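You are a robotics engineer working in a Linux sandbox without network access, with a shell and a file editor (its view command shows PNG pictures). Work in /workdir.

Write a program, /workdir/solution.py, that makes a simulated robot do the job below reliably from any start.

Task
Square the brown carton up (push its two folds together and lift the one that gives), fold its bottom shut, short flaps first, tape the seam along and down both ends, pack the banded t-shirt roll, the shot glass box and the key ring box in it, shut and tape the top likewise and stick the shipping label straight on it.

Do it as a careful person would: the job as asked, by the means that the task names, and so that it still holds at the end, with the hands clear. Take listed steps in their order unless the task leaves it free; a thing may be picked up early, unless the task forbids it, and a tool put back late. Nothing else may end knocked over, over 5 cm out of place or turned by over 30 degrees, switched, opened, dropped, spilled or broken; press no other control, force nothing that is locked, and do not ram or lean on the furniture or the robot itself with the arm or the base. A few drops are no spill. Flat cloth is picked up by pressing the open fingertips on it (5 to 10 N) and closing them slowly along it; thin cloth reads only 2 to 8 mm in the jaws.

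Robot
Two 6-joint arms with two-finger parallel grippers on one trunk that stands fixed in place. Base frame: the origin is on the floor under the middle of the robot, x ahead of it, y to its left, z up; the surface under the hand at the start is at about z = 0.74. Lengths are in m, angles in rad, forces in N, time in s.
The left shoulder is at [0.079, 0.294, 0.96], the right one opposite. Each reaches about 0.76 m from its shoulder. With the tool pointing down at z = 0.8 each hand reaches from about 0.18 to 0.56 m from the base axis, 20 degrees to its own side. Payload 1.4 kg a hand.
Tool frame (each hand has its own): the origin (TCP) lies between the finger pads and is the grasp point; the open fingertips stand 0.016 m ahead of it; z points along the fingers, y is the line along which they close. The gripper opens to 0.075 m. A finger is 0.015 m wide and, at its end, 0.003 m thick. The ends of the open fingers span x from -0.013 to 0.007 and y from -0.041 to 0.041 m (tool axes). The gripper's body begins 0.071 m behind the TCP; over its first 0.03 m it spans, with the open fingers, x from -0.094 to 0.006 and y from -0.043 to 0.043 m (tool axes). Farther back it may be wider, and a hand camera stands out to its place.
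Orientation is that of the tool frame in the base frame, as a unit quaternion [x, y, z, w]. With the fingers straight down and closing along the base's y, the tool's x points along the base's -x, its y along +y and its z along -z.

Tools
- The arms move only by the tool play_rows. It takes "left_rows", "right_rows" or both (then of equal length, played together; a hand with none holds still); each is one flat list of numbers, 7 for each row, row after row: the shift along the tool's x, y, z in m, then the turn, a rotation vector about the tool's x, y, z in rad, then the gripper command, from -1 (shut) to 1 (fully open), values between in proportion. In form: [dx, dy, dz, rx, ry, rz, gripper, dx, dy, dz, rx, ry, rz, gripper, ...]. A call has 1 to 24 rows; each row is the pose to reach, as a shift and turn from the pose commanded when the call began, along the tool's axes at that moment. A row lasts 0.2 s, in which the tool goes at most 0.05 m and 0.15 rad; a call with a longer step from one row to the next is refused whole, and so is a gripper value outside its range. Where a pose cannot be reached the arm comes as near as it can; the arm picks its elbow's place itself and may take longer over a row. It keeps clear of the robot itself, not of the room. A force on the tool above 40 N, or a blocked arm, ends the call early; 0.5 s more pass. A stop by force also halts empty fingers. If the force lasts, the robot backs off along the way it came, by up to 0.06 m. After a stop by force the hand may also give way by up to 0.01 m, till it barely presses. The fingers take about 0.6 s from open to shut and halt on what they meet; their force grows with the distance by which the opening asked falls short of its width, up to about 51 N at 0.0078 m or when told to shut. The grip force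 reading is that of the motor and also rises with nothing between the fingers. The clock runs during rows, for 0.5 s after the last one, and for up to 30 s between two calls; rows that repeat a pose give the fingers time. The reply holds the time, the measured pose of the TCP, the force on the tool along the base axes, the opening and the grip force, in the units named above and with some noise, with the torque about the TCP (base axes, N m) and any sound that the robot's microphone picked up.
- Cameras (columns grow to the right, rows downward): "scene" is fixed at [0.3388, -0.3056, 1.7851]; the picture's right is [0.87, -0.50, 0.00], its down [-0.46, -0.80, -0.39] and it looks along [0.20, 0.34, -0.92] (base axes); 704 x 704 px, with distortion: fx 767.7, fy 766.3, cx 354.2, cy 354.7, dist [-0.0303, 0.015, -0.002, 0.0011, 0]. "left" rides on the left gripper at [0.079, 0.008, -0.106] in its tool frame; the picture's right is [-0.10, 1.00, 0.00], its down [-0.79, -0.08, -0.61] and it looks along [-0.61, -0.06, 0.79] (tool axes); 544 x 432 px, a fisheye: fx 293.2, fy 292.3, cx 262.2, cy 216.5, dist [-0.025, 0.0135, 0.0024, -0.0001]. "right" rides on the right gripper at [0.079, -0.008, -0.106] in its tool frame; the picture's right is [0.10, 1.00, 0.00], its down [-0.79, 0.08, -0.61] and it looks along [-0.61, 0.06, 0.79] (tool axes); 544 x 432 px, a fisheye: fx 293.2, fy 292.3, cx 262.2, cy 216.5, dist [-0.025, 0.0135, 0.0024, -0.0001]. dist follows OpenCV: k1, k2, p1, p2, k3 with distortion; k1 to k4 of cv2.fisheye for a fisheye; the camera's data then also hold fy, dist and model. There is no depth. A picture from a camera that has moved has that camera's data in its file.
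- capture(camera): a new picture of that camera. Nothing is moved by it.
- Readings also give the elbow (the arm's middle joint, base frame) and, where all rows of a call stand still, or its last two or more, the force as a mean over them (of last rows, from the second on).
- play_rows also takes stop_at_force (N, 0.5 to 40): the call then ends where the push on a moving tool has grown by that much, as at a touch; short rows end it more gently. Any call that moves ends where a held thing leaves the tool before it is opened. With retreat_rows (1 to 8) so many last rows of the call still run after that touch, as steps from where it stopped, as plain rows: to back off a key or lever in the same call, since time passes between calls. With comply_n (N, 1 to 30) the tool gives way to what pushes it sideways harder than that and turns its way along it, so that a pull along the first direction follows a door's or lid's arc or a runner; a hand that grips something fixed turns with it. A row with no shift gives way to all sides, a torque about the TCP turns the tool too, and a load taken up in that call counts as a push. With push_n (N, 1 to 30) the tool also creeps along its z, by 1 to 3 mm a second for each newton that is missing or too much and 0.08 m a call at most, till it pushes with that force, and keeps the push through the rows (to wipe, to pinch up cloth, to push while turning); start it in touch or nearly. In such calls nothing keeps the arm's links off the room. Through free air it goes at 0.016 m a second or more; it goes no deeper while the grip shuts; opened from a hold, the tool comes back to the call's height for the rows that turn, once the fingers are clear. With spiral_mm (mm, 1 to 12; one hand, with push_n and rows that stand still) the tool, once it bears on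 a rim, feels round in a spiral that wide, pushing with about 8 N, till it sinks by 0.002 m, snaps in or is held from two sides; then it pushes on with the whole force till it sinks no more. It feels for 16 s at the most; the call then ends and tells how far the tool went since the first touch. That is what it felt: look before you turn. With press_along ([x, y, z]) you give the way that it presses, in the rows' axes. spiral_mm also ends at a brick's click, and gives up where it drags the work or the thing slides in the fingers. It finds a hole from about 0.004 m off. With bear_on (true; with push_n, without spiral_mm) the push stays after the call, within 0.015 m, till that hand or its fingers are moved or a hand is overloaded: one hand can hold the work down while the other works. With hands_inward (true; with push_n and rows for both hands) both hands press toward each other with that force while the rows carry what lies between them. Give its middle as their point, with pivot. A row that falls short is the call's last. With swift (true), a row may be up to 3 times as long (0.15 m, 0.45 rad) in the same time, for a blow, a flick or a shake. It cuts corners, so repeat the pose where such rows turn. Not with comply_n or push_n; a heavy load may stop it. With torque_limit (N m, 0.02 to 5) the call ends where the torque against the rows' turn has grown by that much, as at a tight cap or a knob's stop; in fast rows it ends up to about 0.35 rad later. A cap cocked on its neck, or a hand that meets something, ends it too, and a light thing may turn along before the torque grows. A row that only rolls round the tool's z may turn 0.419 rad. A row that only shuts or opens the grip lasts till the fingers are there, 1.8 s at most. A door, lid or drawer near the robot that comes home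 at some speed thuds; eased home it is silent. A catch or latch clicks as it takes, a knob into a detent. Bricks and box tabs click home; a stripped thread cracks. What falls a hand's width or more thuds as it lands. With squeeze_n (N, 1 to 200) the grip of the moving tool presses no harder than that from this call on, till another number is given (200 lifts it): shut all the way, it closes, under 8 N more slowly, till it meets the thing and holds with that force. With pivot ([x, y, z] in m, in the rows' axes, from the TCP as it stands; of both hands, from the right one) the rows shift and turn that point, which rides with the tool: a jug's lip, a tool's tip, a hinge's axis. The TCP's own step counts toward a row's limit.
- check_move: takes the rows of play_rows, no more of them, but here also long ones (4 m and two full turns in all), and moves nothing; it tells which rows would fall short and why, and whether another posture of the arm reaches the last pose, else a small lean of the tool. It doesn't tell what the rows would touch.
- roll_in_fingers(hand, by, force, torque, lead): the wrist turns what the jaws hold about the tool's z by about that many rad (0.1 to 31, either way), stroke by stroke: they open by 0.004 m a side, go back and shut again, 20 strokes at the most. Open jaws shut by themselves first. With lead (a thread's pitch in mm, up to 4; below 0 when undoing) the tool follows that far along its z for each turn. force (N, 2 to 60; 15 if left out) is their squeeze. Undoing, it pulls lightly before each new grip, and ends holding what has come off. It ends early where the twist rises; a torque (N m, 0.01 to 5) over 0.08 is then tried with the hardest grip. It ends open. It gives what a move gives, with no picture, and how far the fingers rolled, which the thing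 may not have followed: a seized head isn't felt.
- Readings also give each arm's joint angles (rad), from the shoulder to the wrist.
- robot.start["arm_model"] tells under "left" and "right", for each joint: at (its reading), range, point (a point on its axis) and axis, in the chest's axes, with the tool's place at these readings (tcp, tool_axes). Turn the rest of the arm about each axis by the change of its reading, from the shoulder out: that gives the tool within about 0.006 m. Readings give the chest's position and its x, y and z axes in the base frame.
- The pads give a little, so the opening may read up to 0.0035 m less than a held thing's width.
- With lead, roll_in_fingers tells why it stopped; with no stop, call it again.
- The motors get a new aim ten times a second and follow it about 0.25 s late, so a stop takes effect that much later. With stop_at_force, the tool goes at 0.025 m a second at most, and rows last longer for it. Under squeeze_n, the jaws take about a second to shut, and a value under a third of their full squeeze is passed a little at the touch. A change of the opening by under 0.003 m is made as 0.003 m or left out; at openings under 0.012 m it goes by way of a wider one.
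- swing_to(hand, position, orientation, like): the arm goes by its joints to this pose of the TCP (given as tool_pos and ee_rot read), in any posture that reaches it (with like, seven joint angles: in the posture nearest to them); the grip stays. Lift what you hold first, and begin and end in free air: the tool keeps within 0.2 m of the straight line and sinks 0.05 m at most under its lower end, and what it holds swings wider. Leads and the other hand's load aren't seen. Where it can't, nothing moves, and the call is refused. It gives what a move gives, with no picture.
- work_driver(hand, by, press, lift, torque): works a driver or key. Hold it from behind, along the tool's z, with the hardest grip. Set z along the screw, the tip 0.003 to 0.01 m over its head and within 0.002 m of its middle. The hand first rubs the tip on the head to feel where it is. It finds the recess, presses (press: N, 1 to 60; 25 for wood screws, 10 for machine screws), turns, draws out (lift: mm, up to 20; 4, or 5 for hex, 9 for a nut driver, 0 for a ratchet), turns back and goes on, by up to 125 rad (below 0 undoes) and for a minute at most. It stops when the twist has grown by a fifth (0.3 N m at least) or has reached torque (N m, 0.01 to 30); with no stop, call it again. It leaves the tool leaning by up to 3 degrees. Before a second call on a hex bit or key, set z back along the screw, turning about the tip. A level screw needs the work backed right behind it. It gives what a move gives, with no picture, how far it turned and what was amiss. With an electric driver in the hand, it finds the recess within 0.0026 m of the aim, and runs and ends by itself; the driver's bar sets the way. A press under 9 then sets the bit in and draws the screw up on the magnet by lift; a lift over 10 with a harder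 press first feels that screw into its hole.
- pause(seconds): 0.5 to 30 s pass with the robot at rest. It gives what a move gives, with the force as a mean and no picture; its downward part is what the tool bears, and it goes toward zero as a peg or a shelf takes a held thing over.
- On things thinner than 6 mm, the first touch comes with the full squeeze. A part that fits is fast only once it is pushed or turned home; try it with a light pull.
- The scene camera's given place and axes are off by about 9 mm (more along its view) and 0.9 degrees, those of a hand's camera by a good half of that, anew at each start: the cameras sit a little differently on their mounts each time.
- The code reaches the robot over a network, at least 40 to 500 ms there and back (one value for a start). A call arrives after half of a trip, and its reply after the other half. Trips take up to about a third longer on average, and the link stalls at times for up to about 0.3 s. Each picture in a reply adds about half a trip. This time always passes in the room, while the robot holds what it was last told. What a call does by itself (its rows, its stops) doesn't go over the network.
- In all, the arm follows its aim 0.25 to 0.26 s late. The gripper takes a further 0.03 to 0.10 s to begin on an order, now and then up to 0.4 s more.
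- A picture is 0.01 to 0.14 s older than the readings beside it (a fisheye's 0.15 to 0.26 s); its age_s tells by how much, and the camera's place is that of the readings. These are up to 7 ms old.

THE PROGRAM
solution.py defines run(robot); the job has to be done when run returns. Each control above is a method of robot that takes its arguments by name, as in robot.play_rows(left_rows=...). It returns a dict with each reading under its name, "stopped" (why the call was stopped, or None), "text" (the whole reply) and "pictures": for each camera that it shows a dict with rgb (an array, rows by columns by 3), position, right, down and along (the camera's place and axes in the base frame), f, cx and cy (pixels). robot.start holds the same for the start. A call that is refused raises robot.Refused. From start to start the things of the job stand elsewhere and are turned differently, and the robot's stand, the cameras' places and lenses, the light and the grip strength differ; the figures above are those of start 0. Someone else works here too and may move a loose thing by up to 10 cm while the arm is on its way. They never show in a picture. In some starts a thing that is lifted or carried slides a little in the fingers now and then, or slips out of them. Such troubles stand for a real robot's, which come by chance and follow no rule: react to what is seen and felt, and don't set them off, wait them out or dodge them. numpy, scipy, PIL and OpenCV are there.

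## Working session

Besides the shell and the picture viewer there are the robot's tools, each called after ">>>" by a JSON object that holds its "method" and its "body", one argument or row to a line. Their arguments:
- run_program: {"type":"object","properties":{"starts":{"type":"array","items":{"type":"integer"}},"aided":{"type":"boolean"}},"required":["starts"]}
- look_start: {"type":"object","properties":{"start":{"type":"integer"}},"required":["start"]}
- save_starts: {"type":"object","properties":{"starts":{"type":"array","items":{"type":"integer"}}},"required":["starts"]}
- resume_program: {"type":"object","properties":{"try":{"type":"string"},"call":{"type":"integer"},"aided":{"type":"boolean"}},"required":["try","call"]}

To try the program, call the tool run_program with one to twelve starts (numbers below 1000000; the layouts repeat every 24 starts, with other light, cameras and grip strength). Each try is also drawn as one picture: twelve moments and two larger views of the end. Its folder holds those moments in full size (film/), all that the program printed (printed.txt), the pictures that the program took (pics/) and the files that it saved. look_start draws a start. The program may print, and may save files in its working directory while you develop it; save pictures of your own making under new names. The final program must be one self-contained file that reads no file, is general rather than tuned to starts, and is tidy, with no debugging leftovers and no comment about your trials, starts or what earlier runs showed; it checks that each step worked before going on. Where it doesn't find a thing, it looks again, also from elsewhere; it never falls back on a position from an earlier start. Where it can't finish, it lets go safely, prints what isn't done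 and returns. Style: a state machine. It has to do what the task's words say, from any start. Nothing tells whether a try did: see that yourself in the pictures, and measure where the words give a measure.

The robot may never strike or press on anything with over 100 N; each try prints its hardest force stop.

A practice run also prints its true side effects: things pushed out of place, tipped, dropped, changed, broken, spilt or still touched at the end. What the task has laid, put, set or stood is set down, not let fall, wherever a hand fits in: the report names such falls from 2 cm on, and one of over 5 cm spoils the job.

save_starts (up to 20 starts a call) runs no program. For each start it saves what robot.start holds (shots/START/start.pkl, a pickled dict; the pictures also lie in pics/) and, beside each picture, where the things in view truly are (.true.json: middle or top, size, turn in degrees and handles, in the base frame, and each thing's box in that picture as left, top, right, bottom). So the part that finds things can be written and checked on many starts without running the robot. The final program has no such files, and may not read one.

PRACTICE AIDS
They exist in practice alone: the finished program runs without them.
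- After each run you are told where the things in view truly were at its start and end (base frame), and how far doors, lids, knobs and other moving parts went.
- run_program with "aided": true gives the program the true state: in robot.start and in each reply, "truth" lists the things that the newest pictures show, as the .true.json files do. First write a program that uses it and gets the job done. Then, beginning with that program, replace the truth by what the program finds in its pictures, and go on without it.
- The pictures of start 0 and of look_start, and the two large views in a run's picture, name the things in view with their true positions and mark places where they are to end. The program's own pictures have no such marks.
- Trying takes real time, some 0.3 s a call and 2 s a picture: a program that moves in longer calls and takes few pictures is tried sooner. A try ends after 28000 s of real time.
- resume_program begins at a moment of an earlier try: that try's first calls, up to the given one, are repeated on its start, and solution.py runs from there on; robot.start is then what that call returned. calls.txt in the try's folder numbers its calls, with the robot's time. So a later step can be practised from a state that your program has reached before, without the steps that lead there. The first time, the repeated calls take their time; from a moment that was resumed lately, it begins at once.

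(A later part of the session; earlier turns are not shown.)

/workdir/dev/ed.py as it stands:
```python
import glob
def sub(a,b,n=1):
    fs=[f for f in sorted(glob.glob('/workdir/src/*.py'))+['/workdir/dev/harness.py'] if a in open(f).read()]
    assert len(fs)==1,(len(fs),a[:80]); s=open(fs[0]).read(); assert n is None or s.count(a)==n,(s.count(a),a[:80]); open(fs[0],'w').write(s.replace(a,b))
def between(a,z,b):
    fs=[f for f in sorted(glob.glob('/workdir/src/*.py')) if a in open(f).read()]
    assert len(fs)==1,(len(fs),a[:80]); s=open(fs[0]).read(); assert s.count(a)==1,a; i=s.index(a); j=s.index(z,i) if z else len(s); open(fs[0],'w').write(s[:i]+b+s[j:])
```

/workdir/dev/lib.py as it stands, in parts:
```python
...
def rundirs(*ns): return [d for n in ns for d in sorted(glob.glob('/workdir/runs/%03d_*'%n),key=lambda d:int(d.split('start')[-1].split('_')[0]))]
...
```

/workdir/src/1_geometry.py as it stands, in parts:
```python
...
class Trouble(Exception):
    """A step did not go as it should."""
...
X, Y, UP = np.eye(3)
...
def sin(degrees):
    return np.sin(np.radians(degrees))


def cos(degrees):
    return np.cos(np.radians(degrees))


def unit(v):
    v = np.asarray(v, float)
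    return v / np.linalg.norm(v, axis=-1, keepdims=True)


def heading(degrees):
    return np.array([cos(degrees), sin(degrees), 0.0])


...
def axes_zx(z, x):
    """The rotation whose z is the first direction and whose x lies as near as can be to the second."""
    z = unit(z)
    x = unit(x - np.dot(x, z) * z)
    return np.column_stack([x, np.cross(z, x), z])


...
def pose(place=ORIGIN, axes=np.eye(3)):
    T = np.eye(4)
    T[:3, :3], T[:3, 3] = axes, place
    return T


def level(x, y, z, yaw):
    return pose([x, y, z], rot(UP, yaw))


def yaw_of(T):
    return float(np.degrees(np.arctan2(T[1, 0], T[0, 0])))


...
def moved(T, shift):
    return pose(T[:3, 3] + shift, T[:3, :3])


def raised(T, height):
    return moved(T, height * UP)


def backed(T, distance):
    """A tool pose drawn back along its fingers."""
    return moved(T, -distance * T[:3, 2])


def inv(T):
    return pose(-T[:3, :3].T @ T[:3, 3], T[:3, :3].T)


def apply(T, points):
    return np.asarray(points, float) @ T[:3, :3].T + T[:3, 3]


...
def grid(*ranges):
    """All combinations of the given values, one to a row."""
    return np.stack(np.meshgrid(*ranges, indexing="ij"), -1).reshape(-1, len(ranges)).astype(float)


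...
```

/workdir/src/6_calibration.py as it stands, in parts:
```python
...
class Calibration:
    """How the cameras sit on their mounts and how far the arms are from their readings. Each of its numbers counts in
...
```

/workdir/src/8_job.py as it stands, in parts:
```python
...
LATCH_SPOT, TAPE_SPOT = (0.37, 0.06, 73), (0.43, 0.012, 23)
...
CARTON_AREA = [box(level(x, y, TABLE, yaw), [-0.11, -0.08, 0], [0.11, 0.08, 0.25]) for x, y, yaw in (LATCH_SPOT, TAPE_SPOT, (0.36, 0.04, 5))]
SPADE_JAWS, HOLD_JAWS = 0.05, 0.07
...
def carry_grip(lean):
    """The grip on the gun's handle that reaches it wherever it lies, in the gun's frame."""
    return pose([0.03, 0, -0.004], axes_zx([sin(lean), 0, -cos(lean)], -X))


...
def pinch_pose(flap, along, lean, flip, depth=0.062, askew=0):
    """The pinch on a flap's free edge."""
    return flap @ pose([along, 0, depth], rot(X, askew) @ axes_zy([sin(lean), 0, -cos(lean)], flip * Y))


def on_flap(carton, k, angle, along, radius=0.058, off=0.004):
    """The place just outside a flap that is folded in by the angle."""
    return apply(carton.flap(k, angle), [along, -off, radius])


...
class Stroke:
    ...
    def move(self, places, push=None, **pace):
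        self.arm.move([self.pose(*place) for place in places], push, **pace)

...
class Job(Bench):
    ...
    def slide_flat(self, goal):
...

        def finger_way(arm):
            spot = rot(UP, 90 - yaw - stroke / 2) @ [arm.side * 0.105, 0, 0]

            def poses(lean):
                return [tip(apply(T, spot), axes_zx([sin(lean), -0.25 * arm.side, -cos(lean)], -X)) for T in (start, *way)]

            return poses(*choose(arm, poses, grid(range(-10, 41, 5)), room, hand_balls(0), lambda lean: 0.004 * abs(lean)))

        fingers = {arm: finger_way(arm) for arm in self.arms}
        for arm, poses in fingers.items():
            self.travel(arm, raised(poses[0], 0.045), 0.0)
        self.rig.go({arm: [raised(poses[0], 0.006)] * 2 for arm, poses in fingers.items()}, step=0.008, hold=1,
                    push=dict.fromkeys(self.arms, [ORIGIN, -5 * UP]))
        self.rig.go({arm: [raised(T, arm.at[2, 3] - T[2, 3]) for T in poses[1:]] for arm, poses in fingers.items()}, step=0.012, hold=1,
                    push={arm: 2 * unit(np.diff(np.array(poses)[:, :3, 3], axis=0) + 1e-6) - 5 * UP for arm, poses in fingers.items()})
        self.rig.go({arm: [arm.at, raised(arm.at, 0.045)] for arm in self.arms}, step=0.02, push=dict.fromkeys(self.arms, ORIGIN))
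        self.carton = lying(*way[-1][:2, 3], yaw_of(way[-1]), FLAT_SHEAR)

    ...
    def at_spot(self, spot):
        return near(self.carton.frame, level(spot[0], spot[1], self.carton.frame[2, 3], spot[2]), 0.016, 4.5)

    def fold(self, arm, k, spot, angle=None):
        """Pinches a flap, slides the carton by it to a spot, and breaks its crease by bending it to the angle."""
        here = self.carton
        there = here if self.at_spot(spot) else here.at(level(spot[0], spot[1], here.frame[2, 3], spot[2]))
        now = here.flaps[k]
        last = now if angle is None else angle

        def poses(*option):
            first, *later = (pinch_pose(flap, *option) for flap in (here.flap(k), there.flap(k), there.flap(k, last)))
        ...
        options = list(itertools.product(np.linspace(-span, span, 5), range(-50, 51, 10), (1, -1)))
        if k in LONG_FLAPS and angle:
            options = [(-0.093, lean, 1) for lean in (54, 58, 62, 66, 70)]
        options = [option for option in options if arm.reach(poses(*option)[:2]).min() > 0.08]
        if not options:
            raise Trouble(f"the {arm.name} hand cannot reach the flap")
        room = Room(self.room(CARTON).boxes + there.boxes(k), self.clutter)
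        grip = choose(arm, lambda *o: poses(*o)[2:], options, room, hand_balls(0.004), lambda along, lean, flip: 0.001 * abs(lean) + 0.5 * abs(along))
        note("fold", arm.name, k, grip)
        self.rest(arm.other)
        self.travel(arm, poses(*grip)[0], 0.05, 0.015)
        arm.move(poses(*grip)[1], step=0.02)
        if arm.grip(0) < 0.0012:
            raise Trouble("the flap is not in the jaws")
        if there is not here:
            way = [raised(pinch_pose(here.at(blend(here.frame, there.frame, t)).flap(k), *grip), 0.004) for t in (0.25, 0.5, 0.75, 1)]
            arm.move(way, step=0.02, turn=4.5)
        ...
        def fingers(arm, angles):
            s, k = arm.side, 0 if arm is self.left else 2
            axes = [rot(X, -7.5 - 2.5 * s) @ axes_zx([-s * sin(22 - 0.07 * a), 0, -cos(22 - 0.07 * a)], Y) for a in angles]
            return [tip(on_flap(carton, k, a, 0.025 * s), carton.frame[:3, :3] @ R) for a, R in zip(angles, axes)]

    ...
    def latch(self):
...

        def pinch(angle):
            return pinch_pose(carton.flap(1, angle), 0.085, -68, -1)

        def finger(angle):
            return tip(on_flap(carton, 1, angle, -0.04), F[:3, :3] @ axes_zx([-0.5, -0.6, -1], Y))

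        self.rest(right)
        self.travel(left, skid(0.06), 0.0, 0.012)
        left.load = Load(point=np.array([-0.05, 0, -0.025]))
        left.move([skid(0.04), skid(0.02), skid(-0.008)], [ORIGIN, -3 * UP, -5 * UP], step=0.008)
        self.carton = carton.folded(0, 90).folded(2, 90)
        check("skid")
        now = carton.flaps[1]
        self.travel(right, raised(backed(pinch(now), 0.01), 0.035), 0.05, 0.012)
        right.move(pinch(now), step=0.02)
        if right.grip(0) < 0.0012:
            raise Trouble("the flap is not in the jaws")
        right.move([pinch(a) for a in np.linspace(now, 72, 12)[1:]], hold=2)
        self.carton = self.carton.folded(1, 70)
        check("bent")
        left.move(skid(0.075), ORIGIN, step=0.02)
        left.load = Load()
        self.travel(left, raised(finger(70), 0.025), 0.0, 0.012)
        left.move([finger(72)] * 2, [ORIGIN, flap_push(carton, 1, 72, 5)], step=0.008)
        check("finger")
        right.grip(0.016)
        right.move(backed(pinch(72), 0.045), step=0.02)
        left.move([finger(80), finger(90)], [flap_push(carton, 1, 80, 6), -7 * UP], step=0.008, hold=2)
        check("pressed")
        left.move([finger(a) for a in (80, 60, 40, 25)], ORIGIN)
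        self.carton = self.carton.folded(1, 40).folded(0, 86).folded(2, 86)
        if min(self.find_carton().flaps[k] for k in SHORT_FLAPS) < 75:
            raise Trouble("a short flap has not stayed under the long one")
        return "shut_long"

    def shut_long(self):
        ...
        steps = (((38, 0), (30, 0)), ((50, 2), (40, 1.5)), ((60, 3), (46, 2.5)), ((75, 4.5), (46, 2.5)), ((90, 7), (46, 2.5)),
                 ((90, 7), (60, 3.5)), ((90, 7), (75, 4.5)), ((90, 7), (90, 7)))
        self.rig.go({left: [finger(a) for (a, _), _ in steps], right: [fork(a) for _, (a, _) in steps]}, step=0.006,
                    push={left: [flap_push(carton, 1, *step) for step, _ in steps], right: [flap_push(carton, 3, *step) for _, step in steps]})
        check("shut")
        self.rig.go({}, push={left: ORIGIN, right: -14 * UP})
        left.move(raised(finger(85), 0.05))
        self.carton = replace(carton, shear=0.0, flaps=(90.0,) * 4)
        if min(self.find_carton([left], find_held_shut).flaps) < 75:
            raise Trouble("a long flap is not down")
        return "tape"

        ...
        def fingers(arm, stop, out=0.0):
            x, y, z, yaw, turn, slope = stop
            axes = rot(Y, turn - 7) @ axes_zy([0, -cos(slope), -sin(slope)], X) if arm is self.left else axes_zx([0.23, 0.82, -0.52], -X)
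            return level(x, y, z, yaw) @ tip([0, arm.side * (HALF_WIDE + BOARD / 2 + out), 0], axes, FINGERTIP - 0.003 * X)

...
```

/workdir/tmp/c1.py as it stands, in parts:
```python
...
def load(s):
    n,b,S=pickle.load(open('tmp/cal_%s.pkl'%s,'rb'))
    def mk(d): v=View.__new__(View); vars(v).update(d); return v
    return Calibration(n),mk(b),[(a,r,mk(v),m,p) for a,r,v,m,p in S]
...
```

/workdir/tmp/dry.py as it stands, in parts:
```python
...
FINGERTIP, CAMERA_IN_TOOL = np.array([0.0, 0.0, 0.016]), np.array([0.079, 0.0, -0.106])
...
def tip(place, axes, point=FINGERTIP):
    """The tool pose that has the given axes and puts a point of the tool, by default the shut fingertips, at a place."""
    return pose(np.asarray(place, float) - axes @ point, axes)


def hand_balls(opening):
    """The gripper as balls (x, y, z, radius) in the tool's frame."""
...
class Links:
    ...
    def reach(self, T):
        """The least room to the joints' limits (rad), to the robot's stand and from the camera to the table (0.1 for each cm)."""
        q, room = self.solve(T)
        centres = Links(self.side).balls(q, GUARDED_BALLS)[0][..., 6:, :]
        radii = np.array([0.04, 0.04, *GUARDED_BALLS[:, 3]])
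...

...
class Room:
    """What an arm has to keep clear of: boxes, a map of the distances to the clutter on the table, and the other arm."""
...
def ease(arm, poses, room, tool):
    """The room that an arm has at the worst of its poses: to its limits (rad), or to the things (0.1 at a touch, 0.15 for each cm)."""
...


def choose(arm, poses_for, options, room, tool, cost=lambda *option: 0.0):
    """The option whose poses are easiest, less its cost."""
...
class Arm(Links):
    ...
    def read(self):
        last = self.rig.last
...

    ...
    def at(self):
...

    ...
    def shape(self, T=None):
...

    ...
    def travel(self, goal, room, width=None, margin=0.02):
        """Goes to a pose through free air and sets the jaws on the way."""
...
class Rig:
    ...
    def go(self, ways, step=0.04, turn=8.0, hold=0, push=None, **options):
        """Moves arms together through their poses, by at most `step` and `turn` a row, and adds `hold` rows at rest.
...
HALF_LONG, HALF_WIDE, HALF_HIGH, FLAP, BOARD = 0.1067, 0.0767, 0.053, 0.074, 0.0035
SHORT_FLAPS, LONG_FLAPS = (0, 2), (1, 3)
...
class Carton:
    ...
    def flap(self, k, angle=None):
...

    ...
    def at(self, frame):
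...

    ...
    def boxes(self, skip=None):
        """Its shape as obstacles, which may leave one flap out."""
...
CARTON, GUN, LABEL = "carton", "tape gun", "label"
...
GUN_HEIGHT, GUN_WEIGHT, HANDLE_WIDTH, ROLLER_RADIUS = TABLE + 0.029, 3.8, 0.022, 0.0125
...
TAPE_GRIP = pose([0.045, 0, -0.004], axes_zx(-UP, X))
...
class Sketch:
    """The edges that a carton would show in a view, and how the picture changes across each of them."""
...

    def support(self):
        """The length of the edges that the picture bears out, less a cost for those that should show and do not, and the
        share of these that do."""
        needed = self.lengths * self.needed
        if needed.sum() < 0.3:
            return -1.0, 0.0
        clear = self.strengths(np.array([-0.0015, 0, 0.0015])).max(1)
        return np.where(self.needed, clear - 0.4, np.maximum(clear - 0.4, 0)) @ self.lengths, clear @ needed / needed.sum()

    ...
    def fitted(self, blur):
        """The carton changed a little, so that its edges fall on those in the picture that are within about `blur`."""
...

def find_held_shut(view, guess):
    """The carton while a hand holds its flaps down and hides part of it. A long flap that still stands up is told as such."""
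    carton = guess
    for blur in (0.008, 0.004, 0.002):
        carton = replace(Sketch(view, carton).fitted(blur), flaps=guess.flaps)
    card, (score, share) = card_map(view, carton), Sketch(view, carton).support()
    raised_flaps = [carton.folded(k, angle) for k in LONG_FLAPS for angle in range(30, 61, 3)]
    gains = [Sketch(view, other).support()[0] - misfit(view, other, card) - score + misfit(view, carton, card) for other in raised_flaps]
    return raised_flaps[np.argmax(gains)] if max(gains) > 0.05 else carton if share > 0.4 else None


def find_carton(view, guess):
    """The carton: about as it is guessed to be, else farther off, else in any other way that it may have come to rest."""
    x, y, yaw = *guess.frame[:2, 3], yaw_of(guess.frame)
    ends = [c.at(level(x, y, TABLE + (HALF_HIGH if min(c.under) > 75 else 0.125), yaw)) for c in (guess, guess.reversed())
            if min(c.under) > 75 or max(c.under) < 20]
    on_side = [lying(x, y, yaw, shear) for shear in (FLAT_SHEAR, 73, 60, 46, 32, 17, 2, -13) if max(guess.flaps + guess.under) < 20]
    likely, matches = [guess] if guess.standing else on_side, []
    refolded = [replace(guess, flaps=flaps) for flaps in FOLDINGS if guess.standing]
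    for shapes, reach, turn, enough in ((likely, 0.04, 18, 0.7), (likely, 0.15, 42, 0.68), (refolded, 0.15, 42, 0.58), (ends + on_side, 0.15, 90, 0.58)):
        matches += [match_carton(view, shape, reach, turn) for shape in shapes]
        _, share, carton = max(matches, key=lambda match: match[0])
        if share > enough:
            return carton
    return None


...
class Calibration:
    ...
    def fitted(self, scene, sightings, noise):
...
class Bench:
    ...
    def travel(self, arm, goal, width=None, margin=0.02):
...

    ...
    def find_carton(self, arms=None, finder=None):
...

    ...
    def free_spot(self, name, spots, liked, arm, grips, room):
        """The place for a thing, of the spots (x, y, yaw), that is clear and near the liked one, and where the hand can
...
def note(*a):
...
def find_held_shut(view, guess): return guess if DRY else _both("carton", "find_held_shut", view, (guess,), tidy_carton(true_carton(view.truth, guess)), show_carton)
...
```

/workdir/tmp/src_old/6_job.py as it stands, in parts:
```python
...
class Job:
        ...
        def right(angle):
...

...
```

```bash
cd /workdir; cat > tmp/e.py <<'E'
exec(open('/workdir/dev/ed.py').read())
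# held shut
sub("def support(self):","def support(self, least=0.3):")
sub("if needed.sum() < 0.3:","if needed.sum() < least:")
between("def find_held_shut","def find_carton(view, guess):",'''def find_held_shut(view, guess):
    """The carton while a hand holds its flaps down and hides part of it."""
    carton = guess
    for blur in (0.008, 0.004, 0.002):
        carton = replace(Sketch(view, carton).fitted(blur), flaps=guess.flaps)
    return carton if Sketch(view, carton).support(0.18)[1] > 0.4 else None


''')
sub('''        if min(self.find_carton([left], find_held_shut).flaps) < 75:
            raise Trouble("a long flap is not down")
''','''        S = raised(self.find_carton([left], find_held_shut).frame, HALF_HIGH)
        _, beside, above = apply(inv(S) @ right.at, FINGERTIP + grid([0.007], [-HOLD_JAWS / 2, HOLD_JAWS / 2], [0])).T
        note("held", beside, above)
        if above.max() > 0.008 or min(beside.max(), -beside.min()) < 0.006:
            raise Trouble("the fingers do not hold both long flaps down")
''')
# latch
sub('''        def pinch(angle):
            return pinch_pose(carton.flap(1, angle), 0.085, -68, -1)

        def finger(angle):
            return tip(on_flap(carton, 1, angle, -0.04), F[:3, :3] @ axes_zx([-0.5, -0.6, -1], Y))

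''','''        def pinches(lean):
            """The pinch on the long flap's near end: the flatter it is, the better the hand clears the other long flap."""
            bends = [pinch_pose(carton.flap(1, angle), 0.085, -lean, -1) for angle in np.linspace(carton.flaps[1], 72, 12)]
            return [raised(backed(bends[0], 0.01), 0.035), *bends, backed(bends[-1], 0.045)]

        def finger(angle):
            return tip(on_flap(carton, 1, angle, -0.04), F[:3, :3] @ axes_zx([-0.5, -0.6, -1], Y))

        lean = max((lean for lean in range(66, 77) if right.reach(pinches(lean)).min() > 0.08), default=66)
        note("lean", lean)
        before, grip, *bent, after = pinches(lean)
''')
sub('''        now = carton.flaps[1]
        self.travel(right, raised(backed(pinch(now), 0.01), 0.035), 0.05, 0.012)
        right.move(pinch(now), step=0.02)
''','''        self.travel(right, before, 0.05, 0.012)
        right.move(grip, step=0.02)
''')
sub("right.move([pinch(a) for a in np.linspace(now, 72, 12)[1:]], hold=2)","right.move(bent, hold=2)")
sub("right.move(backed(pinch(72), 0.045), step=0.02)","right.move(after, step=0.02)")
# fold fallback
between("    def fold(self, arm, k, spot, angle=None):","        note(\"fold\"",'''    def slid_to(self, spot):
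        return self.carton if self.at_spot(spot) else self.carton.at(level(spot[0], spot[1], self.carton.frame[2, 3], spot[2]))

    def pinches(self, arm, k, spot, by_end=False):
        """The pinches (along, lean, flip) on a flap that a hand can reach, both now and with the carton at a spot."""
        span = 0.08 if k in LONG_FLAPS else 0.03
        options = grid([-0.093], range(54, 71, 4), [1]) if by_end else grid(np.linspace(-span, span, 5), range(-50, 51, 10), (1, -1))
        poses = np.array([[pinch_pose(carton.flap(k), *option) for carton in (self.carton, self.slid_to(spot))] for option in options])
        return options[arm.reach(np.hstack([poses, poses @ pose(-0.045 * UP)])).min(1) > 0.08]

    def fold(self, arm, k, spot, angle=None):
        """Pinches a flap, slides the carton by it to a spot, and breaks its crease by bending it to the angle.
        If that flap is out of reach, the carton is first fetched by another."""
        by_end = k in LONG_FLAPS and angle is not None
        if not len(self.pinches(arm, k, spot, by_end)) and not self.at_spot(LATCH_SPOT):
            others = [(len(self.pinches(hand, i, LATCH_SPOT)), hand, i) for hand in self.arms for i in range(4) if self.carton.flaps[i] < 50]
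            count, hand, i = max(others, key=lambda other: other[0], default=(0, arm, k))
            if count:
                self.fold(hand, i, LATCH_SPOT)
        here, there, options = self.carton, self.slid_to(spot), self.pinches(arm, k, spot, by_end)
        if not len(options):
            raise Trouble(f"the {arm.name} hand cannot reach the flap")
        now = here.flaps[k]
        last = now if angle is None else angle

        def poses(*option):
            first, *later = (pinch_pose(flap, *option) for flap in (here.flap(k), there.flap(k), there.flap(k, last)))
            return [backed(first, 0.045), first, *later]

        room = Room(self.room(CARTON).boxes + there.boxes(k), self.clutter)
        grip = choose(arm, lambda *o: poses(*o)[2:], options, room, hand_balls(0.004), lambda along, lean, flip: 0.001 * abs(lean) + 0.5 * abs(along))
''')
sub('''        def pinches(lean):
            """The pinch on the long''','''        def end_pinch(lean):
            """The pinch on the long''')
sub("right.reach(pinches(lean))","right.reach(end_pinch(lean))")
sub("after = pinches(lean)","after = end_pinch(lean)")
# slide_flat
between("        def finger_way(arm):","        fingers = {arm: finger_way",'''        def finger_way(arm):
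            def poses(lean, swing):
                outward = arm.side * heading(90 - yaw - stroke / 2 + swing)
                spot = outward / np.abs(outward[:2] / [0.15, 0.1]).max()
                return [tip(apply(T, spot), axes_zx([sin(lean), -0.25 * arm.side, -cos(lean)], -X)) for T in (start, *way)]

            options = grid(range(-10, 41, 5), range(-30, 31, 10))
            return poses(*choose(arm, poses, options, room, hand_balls(0), lambda lean, swing: 0.004 * (abs(lean) + abs(swing))))

''')
between("        self.rig.go({arm: [raised(T, arm.at[2, 3] - T[2, 3])","        self.rig.go({arm: [arm.at, raised(arm.at, 0.045)]",'''        fingers = {arm: np.array([moved(T, (arm.at - poses[0])[:3, 3]) for T in poses]) for arm, poses in fingers.items()}
        self.rig.go({arm: poses[1:] for arm, poses in fingers.items()}, step=0.012, hold=1,
                    push={arm: 2 * unit(np.diff(poses[:, :3, 3], axis=0) + 1e-6) - 5 * UP for arm, poses in fingers.items()})
        for _ in range(2):
            lags = {arm: (poses[-1] - arm.at)[:3, 3] * [1, 1, 0] for arm, poses in fingers.items()}
            note("lags", [(1000 * lag).round() for lag in lags.values()])
            self.rig.go({arm: moved(arm.goal, np.clip(lag, -0.012, 0.012)) for arm, lag in lags.items()}, step=0.006)
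''')
E
python3 tmp/e.py; grep -n "def grid" -A4 src/1_geometry.py; grep -n "def backed" -A3 src/1_geometry.py; grep -n "def moved" -A4 src/1_geometry.py;  X="SHOW=('lean','fold')" timeout 560 dev/dryall 2 18 21 5 2>&1 | cut -c1-170 | tail -70
```

```text
118:def grid(*ranges):
119-    """All combinations of the given values, one to a row."""
120-    return np.stack(np.meshgrid(*ranges, indexing="ij"), -1).reshape(-1, len(ranges)).astype(float)
121-
122-
90:def backed(T, distance):
91-    """A tool pose drawn back along its fingers."""
92-    return moved(T, -distance * T[:3, 2])
93-
82:def moved(T, shift):
83-    return pose(T[:3, 3] + shift, T[:3, :3])
84-
85-
86-def raised(T, height):
start 2 [-0.05 -0.05]
    fold left 0 [  0.015 -20.     -1.   ]
    fold left 2 [-0.03 20.    1.  ]
    lean 76
    fold right 3 [ 0. 30.  1.]
    fold right 3 [-0.093 58.     1.   ]
    fold left 2 [-0.015 10.     1.   ]
start 18 [-0.05  0.  ]
    fold left 0 [  0.015 -20.     -1.   ]
    fold left 2 [-0.03 20.    1.  ]
    lean 76
    fold right 3 [ 0. 30.  1.]
    fold right 3 [-0.093 58.     1.   ]
    !!CLUTTER pack 2097:pick_up right -0.005
    !!CLUTTER pack 2097:grip<pick_up right -0.005
    fold left 2 [-0.015 10.     1.   ]
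    lean 73
start 21 [0. 0.]
    !!CLUTTER park 1665:pick_up right -0.003
    !!CLUTTER park 1665:grip<pick_up right -0.003
    fold left 0 [  0.015 -20.     -1.   ]
    fold left 2 [-0.03 10.    1.  ]
    lean 76
    fold right 3 [ 0. 30.  1.]
    fold right 3 [-0.093 58.     1.   ]
    fold left 2 [-0.015 10.     1.   ]
start 5 [-0.05  0.05]
    !!CLUTTER park 1665:pick_up right -0.013
    !!CLUTTER park 1665:grip<pick_up right -0.013
    fold left 0 [  0.015 -20.     -1.   ]
    fold left 2 [-0.03 20.    1.  ]
    lean 76
    fold right 3 [ 0. 30.  1.]
    fold right 3 [-0.093 58.     1.   ]
    !!CLUTTER turn_over 2069:travel<travel right -0.003
    fold left 2 [-0.015 10.     1.   ]
```

```bash
cd /workdir; cat dev/dryall; timeout 575 dev/dryall 0 1 3 4 6 7 8 9 10 11 12 13 2>&1 | cut -c1-170 | grep -v CLUTTER | tail -50
```

```text
#!/bin/bash
cd /workdir; A=("$@"); H=$(( (${#A[@]}+1)/2 ))
timeout 570 dev/dryrun $X ${A[@]:0:$H} > tmp/o1.txt & sleep 1; timeout 570 dev/dryrun $X ${A[@]:$H} > tmp/o2.txt; wait
cat tmp/o1.txt tmp/o2.txt | grep -v "cpu \|== END None" | cut -c1-150 | awk '{k=$1 $2 $3 $4; if($1=="start"){delete seen} if(!(k in seen))print; seen[k]=1}'
start 0 [0. 0.]
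start 1 [0.   0.05]
    !!HIT park 1665:pick_up right label -0.006
    !!HIT park 1665:grip<pick_up right label -0.002
start 3 [ 0.  -0.1]
    !!REACH fetch_gun 1856:travel<travel<set_down<move_gun left 0.02 [0.096 1.306 0.38  1.337 1.802 0.977] [0.584 0.248 0.815]
    ** TROUBLE tape #199 the left hand cannot reach ['tape:2028', 'pick_up:1305', 'approach:1294']
    == END tape #199 t=388
start 4 [0. 0.]
start 6 [-0.05  0.05]
start 7 [-0.05 -0.1 ]
    !!HIT square_up 1788:travel<travel right label -0.008
    !!HIT square_up 1792: right label -0.008
    !!HIT square_up 1793: right label -0.012
start 8 [-0.05  0.  ]
    !!HIT park 1665:pick_up right label -0.001
start 9 [-0.05 -0.05]
start 10 [ 0.  -0.1]
start 11 [-0.05 -0.05]
start 12 [ 0.   -0.15]
    !!HIT turn_over 2069:travel<travel left t-shirt roll -0.0
    !!HIT turn_over 2070: left t-shirt roll -0.0
start 13 [0. 0.]
```

```bash
cd /workdir; dev/build MAX_TROUBLES=6; X="SHOW=('spot',)" dev/dryall 3 7; grep -h "spot tape" runs/087_*/log.txt runs/103_*/log.txt
```

```text
start 3 [ 0.  -0.1]
    spot tape gun [ 0.565  0.225 50.   ] 0.015 -0.04
    spot t-shirt roll [  0.3   0.3 165. ] 0.03 0.26
    spot shot glass box [  0.28  -0.36 -15.  ] 0.031 0.24
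    spot key ring box [   0.36   -0.44 -135.  ] 0.035 0.23
    !!REACH fetch_gun 1856:travel<travel<set_down<move_gun left 0.02 [0.096 1.306 0.38  1.337 1.802 0.977] [0.584 0.248 0.815]
    ** TROUBLE tape #199 the left hand cannot reach ['tape:2028', 'pick_up:1305', 'approach:1294']
    == END tape #199 t=388
start 7 [-0.05 -0.1 ]
    spot tape gun [ 0.505  0.285 70.   ] 0.025 0.23
    spot t-shirt roll [   0.3    0.3 -180. ] 0.038 0.22
    spot shot glass box [  0.28  -0.36 165.  ] 0.045 0.21
    spot key ring box [  0.28  -0.46 150.  ] 0.038 0.22
    !!HIT square_up 1788:travel<travel right label -0.008
    !!HIT square_up 1792: right label -0.008
    !!HIT square_up 1793: right label -0.012
spot tape gun [ 0.475  0.285 70.   ] 0.038 0.2
spot tape gun [ 0.525  0.335 50.   ] 0.077 0.2
spot tape gun [ 0.565  0.255 70.   ] 0.03 0.22
spot tape gun [ 0.52  0.27 70.  ] 0.051 0.21
spot tape gun [ 0.51  0.29 30.  ] 0.08 0.25
spot tape gun [ 0.565  0.24  70.   ] 0.02 0.13
spot tape gun [ 0.57   0.245 30.   ] 0.043 0.21
spot tape gun [ 0.535  0.24  90.   ] 0.027 0.22
spot tape gun [ 0.51  0.32 50.  ] 0.043 0.21
spot tape gun [ 0.565  0.24  70.   ] 0.032 0.21
spot tape gun [ 0.52  0.27 70.  ] 0.053 0.21
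spot tape gun [ 0.555  0.275 70.   ] 0.075 0.23
spot tape gun [ 0.505  0.285 80.   ] 0.026 0.34
spot tape gun [ 0.535  0.24  90.   ] 0.032 0.22
spot tape gun [ 0.51  0.32 50.  ] 0.046 0.24
spot tape gun [ 0.525  0.29  60.   ] 0.051 0.22
spot tape gun [ 0.565  0.27  70.   ] 0.025 0.2
spot tape gun [ 0.585  0.26  40.   ] 0.093 0.2
spot tape gun [ 0.52  0.27 70.  ] 0.026 0.21
spot tape gun [ 0.54  0.32 70.  ] 0.025 0.23
spot tape gun [ 0.54  0.32 70.  ] 0.025 0.23
spot tape gun [ 0.475  0.285 80.   ] 0.049 0.24
spot tape gun [ 0.525  0.335 70.   ] 0.069 0.24
spot tape gun [ 0.475  0.285 70.   ] 0.04 0.2
spot tape gun [ 0.525  0.335 50.   ] 0.078 0.2
spot tape gun [ 0.535  0.24  90.   ] 0.029 0.22
spot tape gun [ 0.48  0.29 20.  ] 0.055 0.21
spot tape gun [ 0.51  0.29 60.  ] 0.036 0.21
spot tape gun [ 0.52  0.27 70.  ] 0.025 0.18
spot tape gun [ 0.48  0.26 10.  ] 0.041 0.27
spot tape gun [ 0.52  0.27 70.  ] 0.053 0.21
spot tape gun [ 0.51  0.29 30.  ] 0.08 0.24
spot tape gun [ 0.475  0.285 70.   ] 0.025 0.22
spot tape gun [ 0.525  0.32  50.   ] 0.086 0.24
spot tape gun [ 0.505  0.285 70.   ] 0.029 0.23
spot tape gun [ 0.525  0.32  60.   ] 0.051 0.2
spot tape gun [ 0.52  0.27 70.  ] 0.051 0.21
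spot tape gun [ 0.555  0.275 70.   ] 0.073 0.23
spot tape gun [ 0.505  0.285 70.   ] 0.032 0.22
spot tape gun [ 0.51  0.29 50.  ] 0.065 0.23
spot tape gun [ 0.55  0.21 90.  ] 0.044 0.21
spot tape gun [ 0.495  0.275 30.   ] 0.067 0.24
spot tape gun [ 0.51   0.245 50.   ] 0.06 0.26
spot tape gun [ 0.475  0.285 80.   ] 0.031 0.24
spot tape gun [ 0.495  0.32  40.   ] 0.102 0.4
spot tape gun [ 0.535  0.27  80.   ] 0.025 0.33
```

```bash
cd /workdir; sed -n 1,45p src/6_calibration.py; ls runs | grep -E "^(087|103|086)" | tr '\n' ' '; ls runs/087_start27 | head -20 | tr '\n' ' '; cat dev/cmap
```

```text
# ------------------------------------------------------------------------------------------------------- calibration

# Patches that are easy to know again, as (x, y, height, half length, half width) in mm in the thing's frame.
LANDMARKS = {"t-shirt roll": [(0, 0, 39, 32, 15)], "shot glass box": [(0, 0, 45, 42, 20)], "key ring box": [(0, 0, 26, 43, 22)],
             GUN: [(127, 27, 55, 44, 44)], LABEL: [(-22, 0, 75, 30, 46), (38, 0, 75, 30, 46)],
             CARTON: [(x, y, z, 28, 28) for x, z in ((180, 4), (30, 12), (-180, 8)) for y in (-115, 115)]}


def landmarks(view, places):
    """The patches that a view shows on the things, each as its middle and its look about that middle."""
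    marks = []
    for name, T in places.items():
        for x, y, z, half_length, half_width in np.array(LANDMARKS[name]) / 1000:
            middle = np.array([*apply(T, [x, y, 0])[:2], TABLE + z])
            points = middle + grid(np.arange(-half_length, half_length, 0.003), np.arange(-half_width, half_width, 0.003), [0]) @ T[:3, :3].T
            if view.shows(points).all():
                marks.append((middle, Look(points - middle * [1, 1, 0], view.sample(view.tones, points))))
    return marks


def track(view, middle, look, span):
    """The pixel where a landmark shows, up to `span` from where it should."""
    def likeness(spots):
        return look.likeness(view, placed(look.points, spots))

    spots = grid(*[c + np.arange(-span, span + 0.001, 0.004) for c in middle[:2]], [0])
    if view.outside(middle, 10) or (view.eye - middle) @ UP < 0.4 * np.linalg.norm(view.eye - middle):
        return None
    spot, score = polish(likeness, spots[np.argmax(likeness(spots))], (0.002, 0.002, 3), 3)
    if score > 0.6 and view.shows(placed(look.points, spot[None])).mean() > 0.95:
        return view.project([*spot[:2], middle[2]])
    return None


class Calibration:
    """How the cameras sit on their mounts and how far the arms are from their readings. Each of its numbers counts in
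    units of the error that is to be expected."""

    SCENE = np.array([0.009, 0.009, 0.014, 0.013, 0.013, 0.013])
    MOUNT = np.array([0.004, 0.004, 0.004, 0.006, 0.006, 0.006])
    JOINTS, SAG = np.radians([0.4, 0.4, 0.4, 3.5, 0.5, 3.5]), np.radians([0, 0.6, 0.1, 0, -0.6, 0])
    BASE = 0.0015

    def __init__(self, numbers=np.zeros(36)):
        def nudge(change):
086_start0 086_start3 086_start5 086_start7 086_start8 086_start9 087_start1 087_start10 087_start11 087_start12 087_start13 087_start17 087_start2 087_start22 087_start24 087_start27 087_start4 087_start6 103_start1 103_start14 103_start15 103_start16 103_start18 103_start19 103_start2 103_start20 103_start21 103_start23 103_start5 103_start7 calls.txt ck_0000_calibrate.pkl ck_0054_survey.pkl ck_0061_park.pkl ck_0072_park.pkl ck_0087_park.pkl ck_0098_park.pkl ck_0098_place_flat.pkl ck_0115_prise.pkl ck_0130_square_up.pkl ck_0140_stand_up.pkl ck_0151_fetch_gun.pkl ck_0168_close.pkl ck_0170_fold_short.pkl ck_0199_latch.pkl ck_0219_shut_long.pkl ck_0255_close.pkl ck_0258_shut_long.pkl ck_0270_tape.pkl ck_0323_turn_over.pkl #!/usr/bin/env python3
import sys
exec(open('/workdir/dev/lib.py').read())
ims=[]
for d in rundirs(*map(int,sys.argv[1:])):
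    f=sorted(glob.glob(d+'/ck_*_park.pkl'))
    if not f: continue
    ck=pickle.load(open(f[0],'rb')); c=ck['job']['clutter'].astype(float)
    r=[r for r in records(d) if r['kind']=='find_flat' and r['state']=='survey'][0]; v=view_of(r)
    cells=grid(*[c0+MAP_CELL*np.arange(n) for c0,n in zip(MAP_CORNER,MAP_SHAPE)],[TABLE])
    im=v.sample(v.rgb,cells).reshape(*MAP_SHAPE,3).astype(float); im[v.outside(cells).reshape(MAP_SHAPE)]=60
    im[c==0]=im[c==0]*0.6+[100,0,0]
    for b in thing_boxes(GUN,ck['job']['gun_stand']):
        im[(box_distance(cells+0.01*UP,b)<0).reshape(MAP_SHAPE)]+=[0,60,0]
    ims.append(label_im(cv2.resize(np.clip(im,0,255)[::-1,::-1].astype(np.uint8),None,fx=1.6,fy=1.6),d.split('_')[-1]))
sheet('a',ims,3,0.8)
```

```bash
cd /workdir; sed -n 45,72p src/6_calibration.py; cat > tmp/t1.py <<'E'
exec(open('/workdir/dev/lib.py').read())
note=lambda *a: None
class B(Bench):
    def __init__(s): pass
class E:
    class last:
        outside=staticmethod(lambda p: np.zeros(p.shape[:-1],bool))
dice=np.random.default_rng(1)
arms=[Calibration(np.concatenate([np.zeros(6),*[np.r_[np.zeros(6),dice.normal(size=9)] for _ in 'lr']])).links[1.0] for _ in range(12)]
seen=set()
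for d in rundirs(86,87,103):
    s=int(d.split('start')[-1])%24; f=sorted(glob.glob(d+'/ck_*_park.pkl'))
    if not f or s in seen: continue
    seen.add(s); c=pickle.load(open(f[0],'rb'))['job']['clutter'].astype(float); b=B(); b.eyes=E
    grips = [[TAPE_GRIP], [carry_grip(lean) for lean in (15, 25, 35)]]
    spots = grid(np.arange(0.34, 0.59, 0.015), np.arange(0.15, 0.37, 0.015), np.arange(50, 101, 10)); out=[]
    for a in arms:
        room=Room(CARTON_AREA,c); T=b.free_spot(GUN, spots, level(0.47, 0.26, GUN_HEIGHT, 70), a, grips, room)
        out.append(min(max(ease(a,(T@[g,raised(g,0.06),backed(g,0.065)]),room,hand_balls(0.06)) for g in kind) for kind in grips))
    print(s,np.sort(out).round(2),T[:2,3],round(yaw_of(T)),flush=True)
E
timeout 560 python3 tmp/t1.py; dev/cmap 87
```

```text
        def nudge(change):
            return pose(change[:3], Rotation.from_rotvec(change[3:]).as_matrix())

        self.numbers, self.scene, self.mounts, self.links = numbers, nudge(self.SCENE * numbers[:6]), {}, {}
        for side, own in ((1.0, numbers[6:21]), (-1.0, numbers[21:])):
            # However the joints are off, the tool is about where it is read while it points down ahead of its shoulder.
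            home, offsets = pose([0.35, 0.3 * side, 0.85], DOWN), self.SAG + self.JOINTS * own[6:12]
            shift = home[:3, 3] - Links(side, offsets).true_pose(home)[:3, 3] + self.BASE * own[12:]
            self.mounts[side], self.links[side] = nudge(self.MOUNT * own[:6]), Links(side, offsets, shift)

    def correct(self, view, side=None, read=None):
        """Sets a view's pose; for a hand's camera it takes the arm's side and the tool's pose as read."""
        if side is None:
            view.pose = view.given @ self.scene
        else:
            view.pose = self.links[side].true_pose(read) @ inv(read) @ view.given @ self.mounts[side]
        return view

    def place(self, scene, seen):
        """Where a point of known height lies that the scene camera, taken as given, puts at `seen`."""
        camera = scene.given @ self.scene
        ray = camera[:3, :3] @ apply(inv(scene.given), seen)
        return camera[:3, 3] + ray * (seen[2] - camera[2, 3]) / ray[2]

    def misses(self, scene, sightings):
        """By how much the landmarks are missed in the hands' cameras, at their distance."""
        misses = []
        for side, read, view, marks, pixels in sightings:
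0 [0.2  0.21 0.21 0.21 0.21 0.21 0.21 0.22 0.22 0.22 0.22 0.22] [0.52 0.27] 70
3 [0.16 0.17 0.18 0.19 0.2  0.2  0.21 0.21 0.22 0.27 0.3  0.31] [0.565 0.255] 70
5 [0.2  0.21 0.23 0.23 0.23 0.23 0.24 0.24 0.24 0.24 0.24 0.24] [0.475 0.285] 80
7 [0.2  0.21 0.21 0.21 0.21 0.21 0.21 0.28 0.31 0.34 0.34 0.36] [0.52 0.27] 70
8 [0.2  0.21 0.23 0.23 0.23 0.23 0.26 0.26 0.26 0.26 0.26 0.26] [0.52 0.27] 80
9 [0.2  0.2  0.21 0.24 0.24 0.25 0.28 0.3  0.31 0.34 0.34 0.36] [0.52 0.27] 70
1 [0.2  0.21 0.23 0.23 0.23 0.23 0.28 0.3  0.3  0.3  0.3  0.3 ] [0.49  0.285] 80
2 [0.2  0.2  0.21 0.24 0.24 0.25 0.28 0.3  0.31 0.34 0.34 0.36] [0.52 0.27] 70
4 [0.2  0.21 0.21 0.21 0.21 0.21 0.21 0.22 0.22 0.22 0.22 0.22] [0.52 0.27] 70
6 [0.2  0.21 0.23 0.23 0.23 0.23 0.24 0.24 0.24 0.24 0.24 0.24] [0.475 0.285] 80
10 [0.13 0.17 0.19 0.19 0.2  0.2  0.21 0.21 0.22 0.27 0.3  0.31] [0.565 0.255] 70
11 [0.2  0.2  0.21 0.24 0.24 0.25 0.28 0.3  0.31 0.34 0.34 0.36] [0.52 0.27] 70
12 [0.05 0.13 0.13 0.18 0.18 0.19 0.19 0.21 0.21 0.22 0.22 0.3 ] [0.58  0.255] 70
13 [0.2  0.21 0.21 0.21 0.21 0.21 0.21 0.22 0.22 0.22 0.22 0.22] [0.52 0.27] 70
17 [0.16 0.18 0.18 0.19 0.2  0.2  0.21 0.21 0.22 0.27 0.3  0.31] [0.565 0.255] 70
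22 [0.2  0.21 0.23 0.23 0.23 0.23 0.28 0.31 0.32 0.32 0.33 0.34] [0.505 0.285] 80
14 [0.2  0.21 0.21 0.21 0.21 0.21 0.21 0.22 0.22 0.22 0.22 0.22] [0.52 0.27] 70
15 [0.18 0.2  0.21 0.21 0.21 0.21 0.21 0.21 0.21 0.27 0.29 0.32] [0.52 0.27] 70
16 [0.2  0.2  0.21 0.24 0.24 0.25 0.28 0.3  0.31 0.34 0.34 0.36] [0.52 0.27] 70
18 [0.2  0.21 0.23 0.23 0.23 0.23 0.26 0.26 0.26 0.26 0.26 0.26] [0.52 0.27] 80
19 [0.2  0.2  0.21 0.24 0.24 0.25 0.28 0.3  0.31 0.34 0.34 0.36] [0.52 0.27] 70
20 [0.2  0.2  0.21 0.24 0.24 0.25 0.28 0.3  0.31 0.34 0.34 0.36] [0.52 0.27] 70
21 [0.22 0.22 0.22 0.22 0.22 0.22 0.23 0.24 0.27 0.27 0.28 0.3 ] [0.535 0.24 ] 90
```

View /workdir/tmp/a.png

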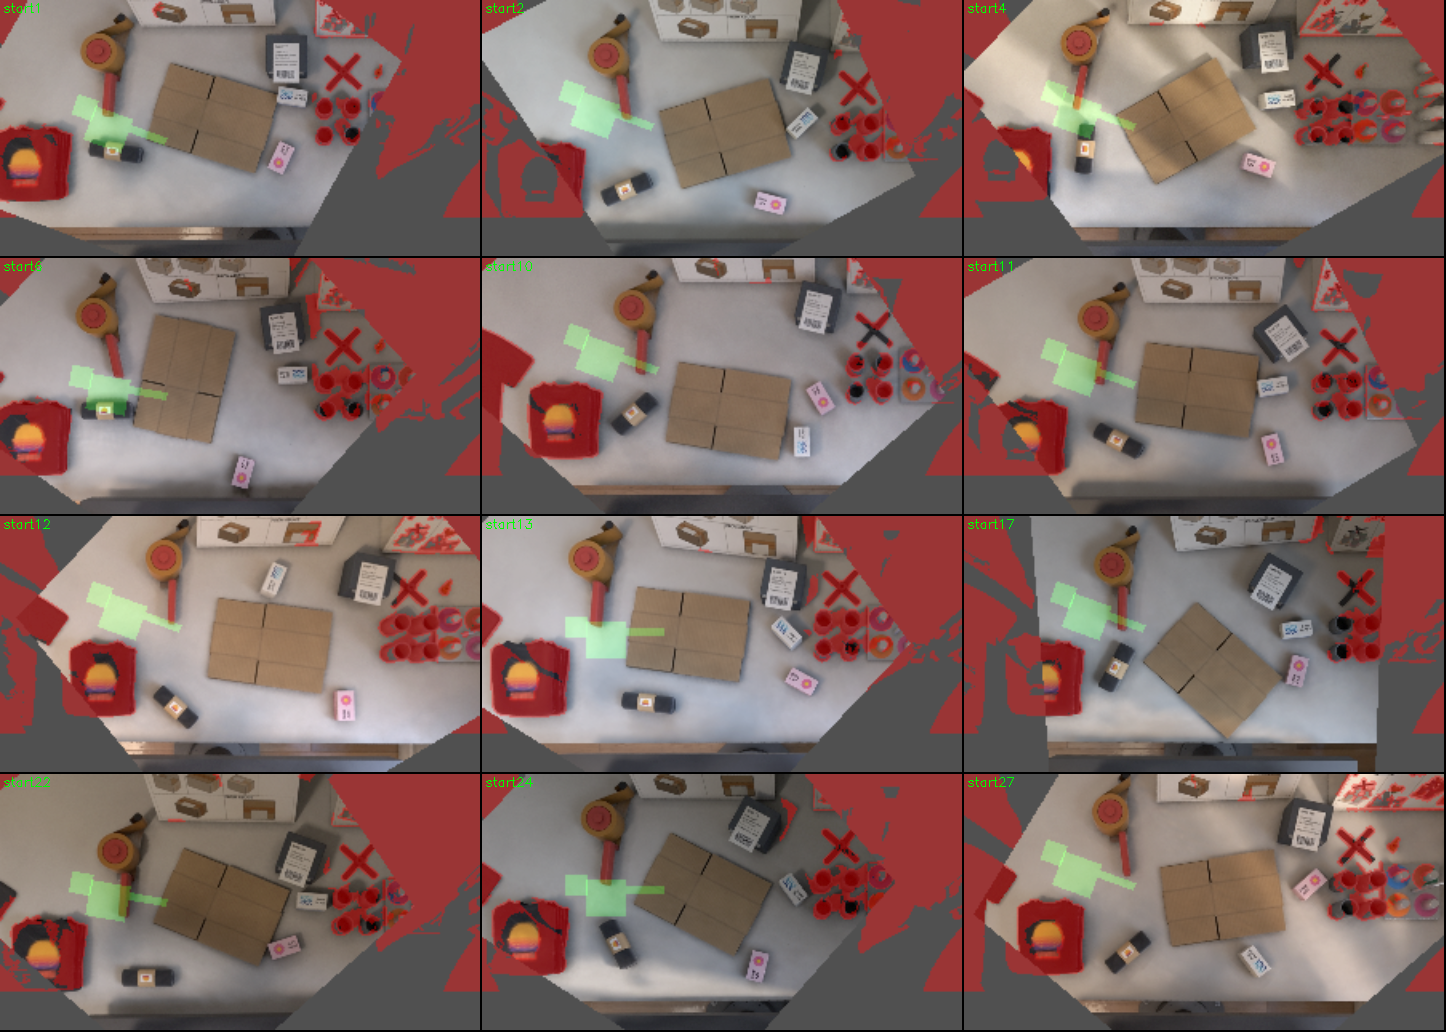

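```bash
cd /workdir
dev/build MAX_TROUBLES=6; cat dev/st
```

```text
#!/bin/bash
grep STRAIN runs/$1/moves.txt | sed 's/ F \[.*STRAIN//' 
```

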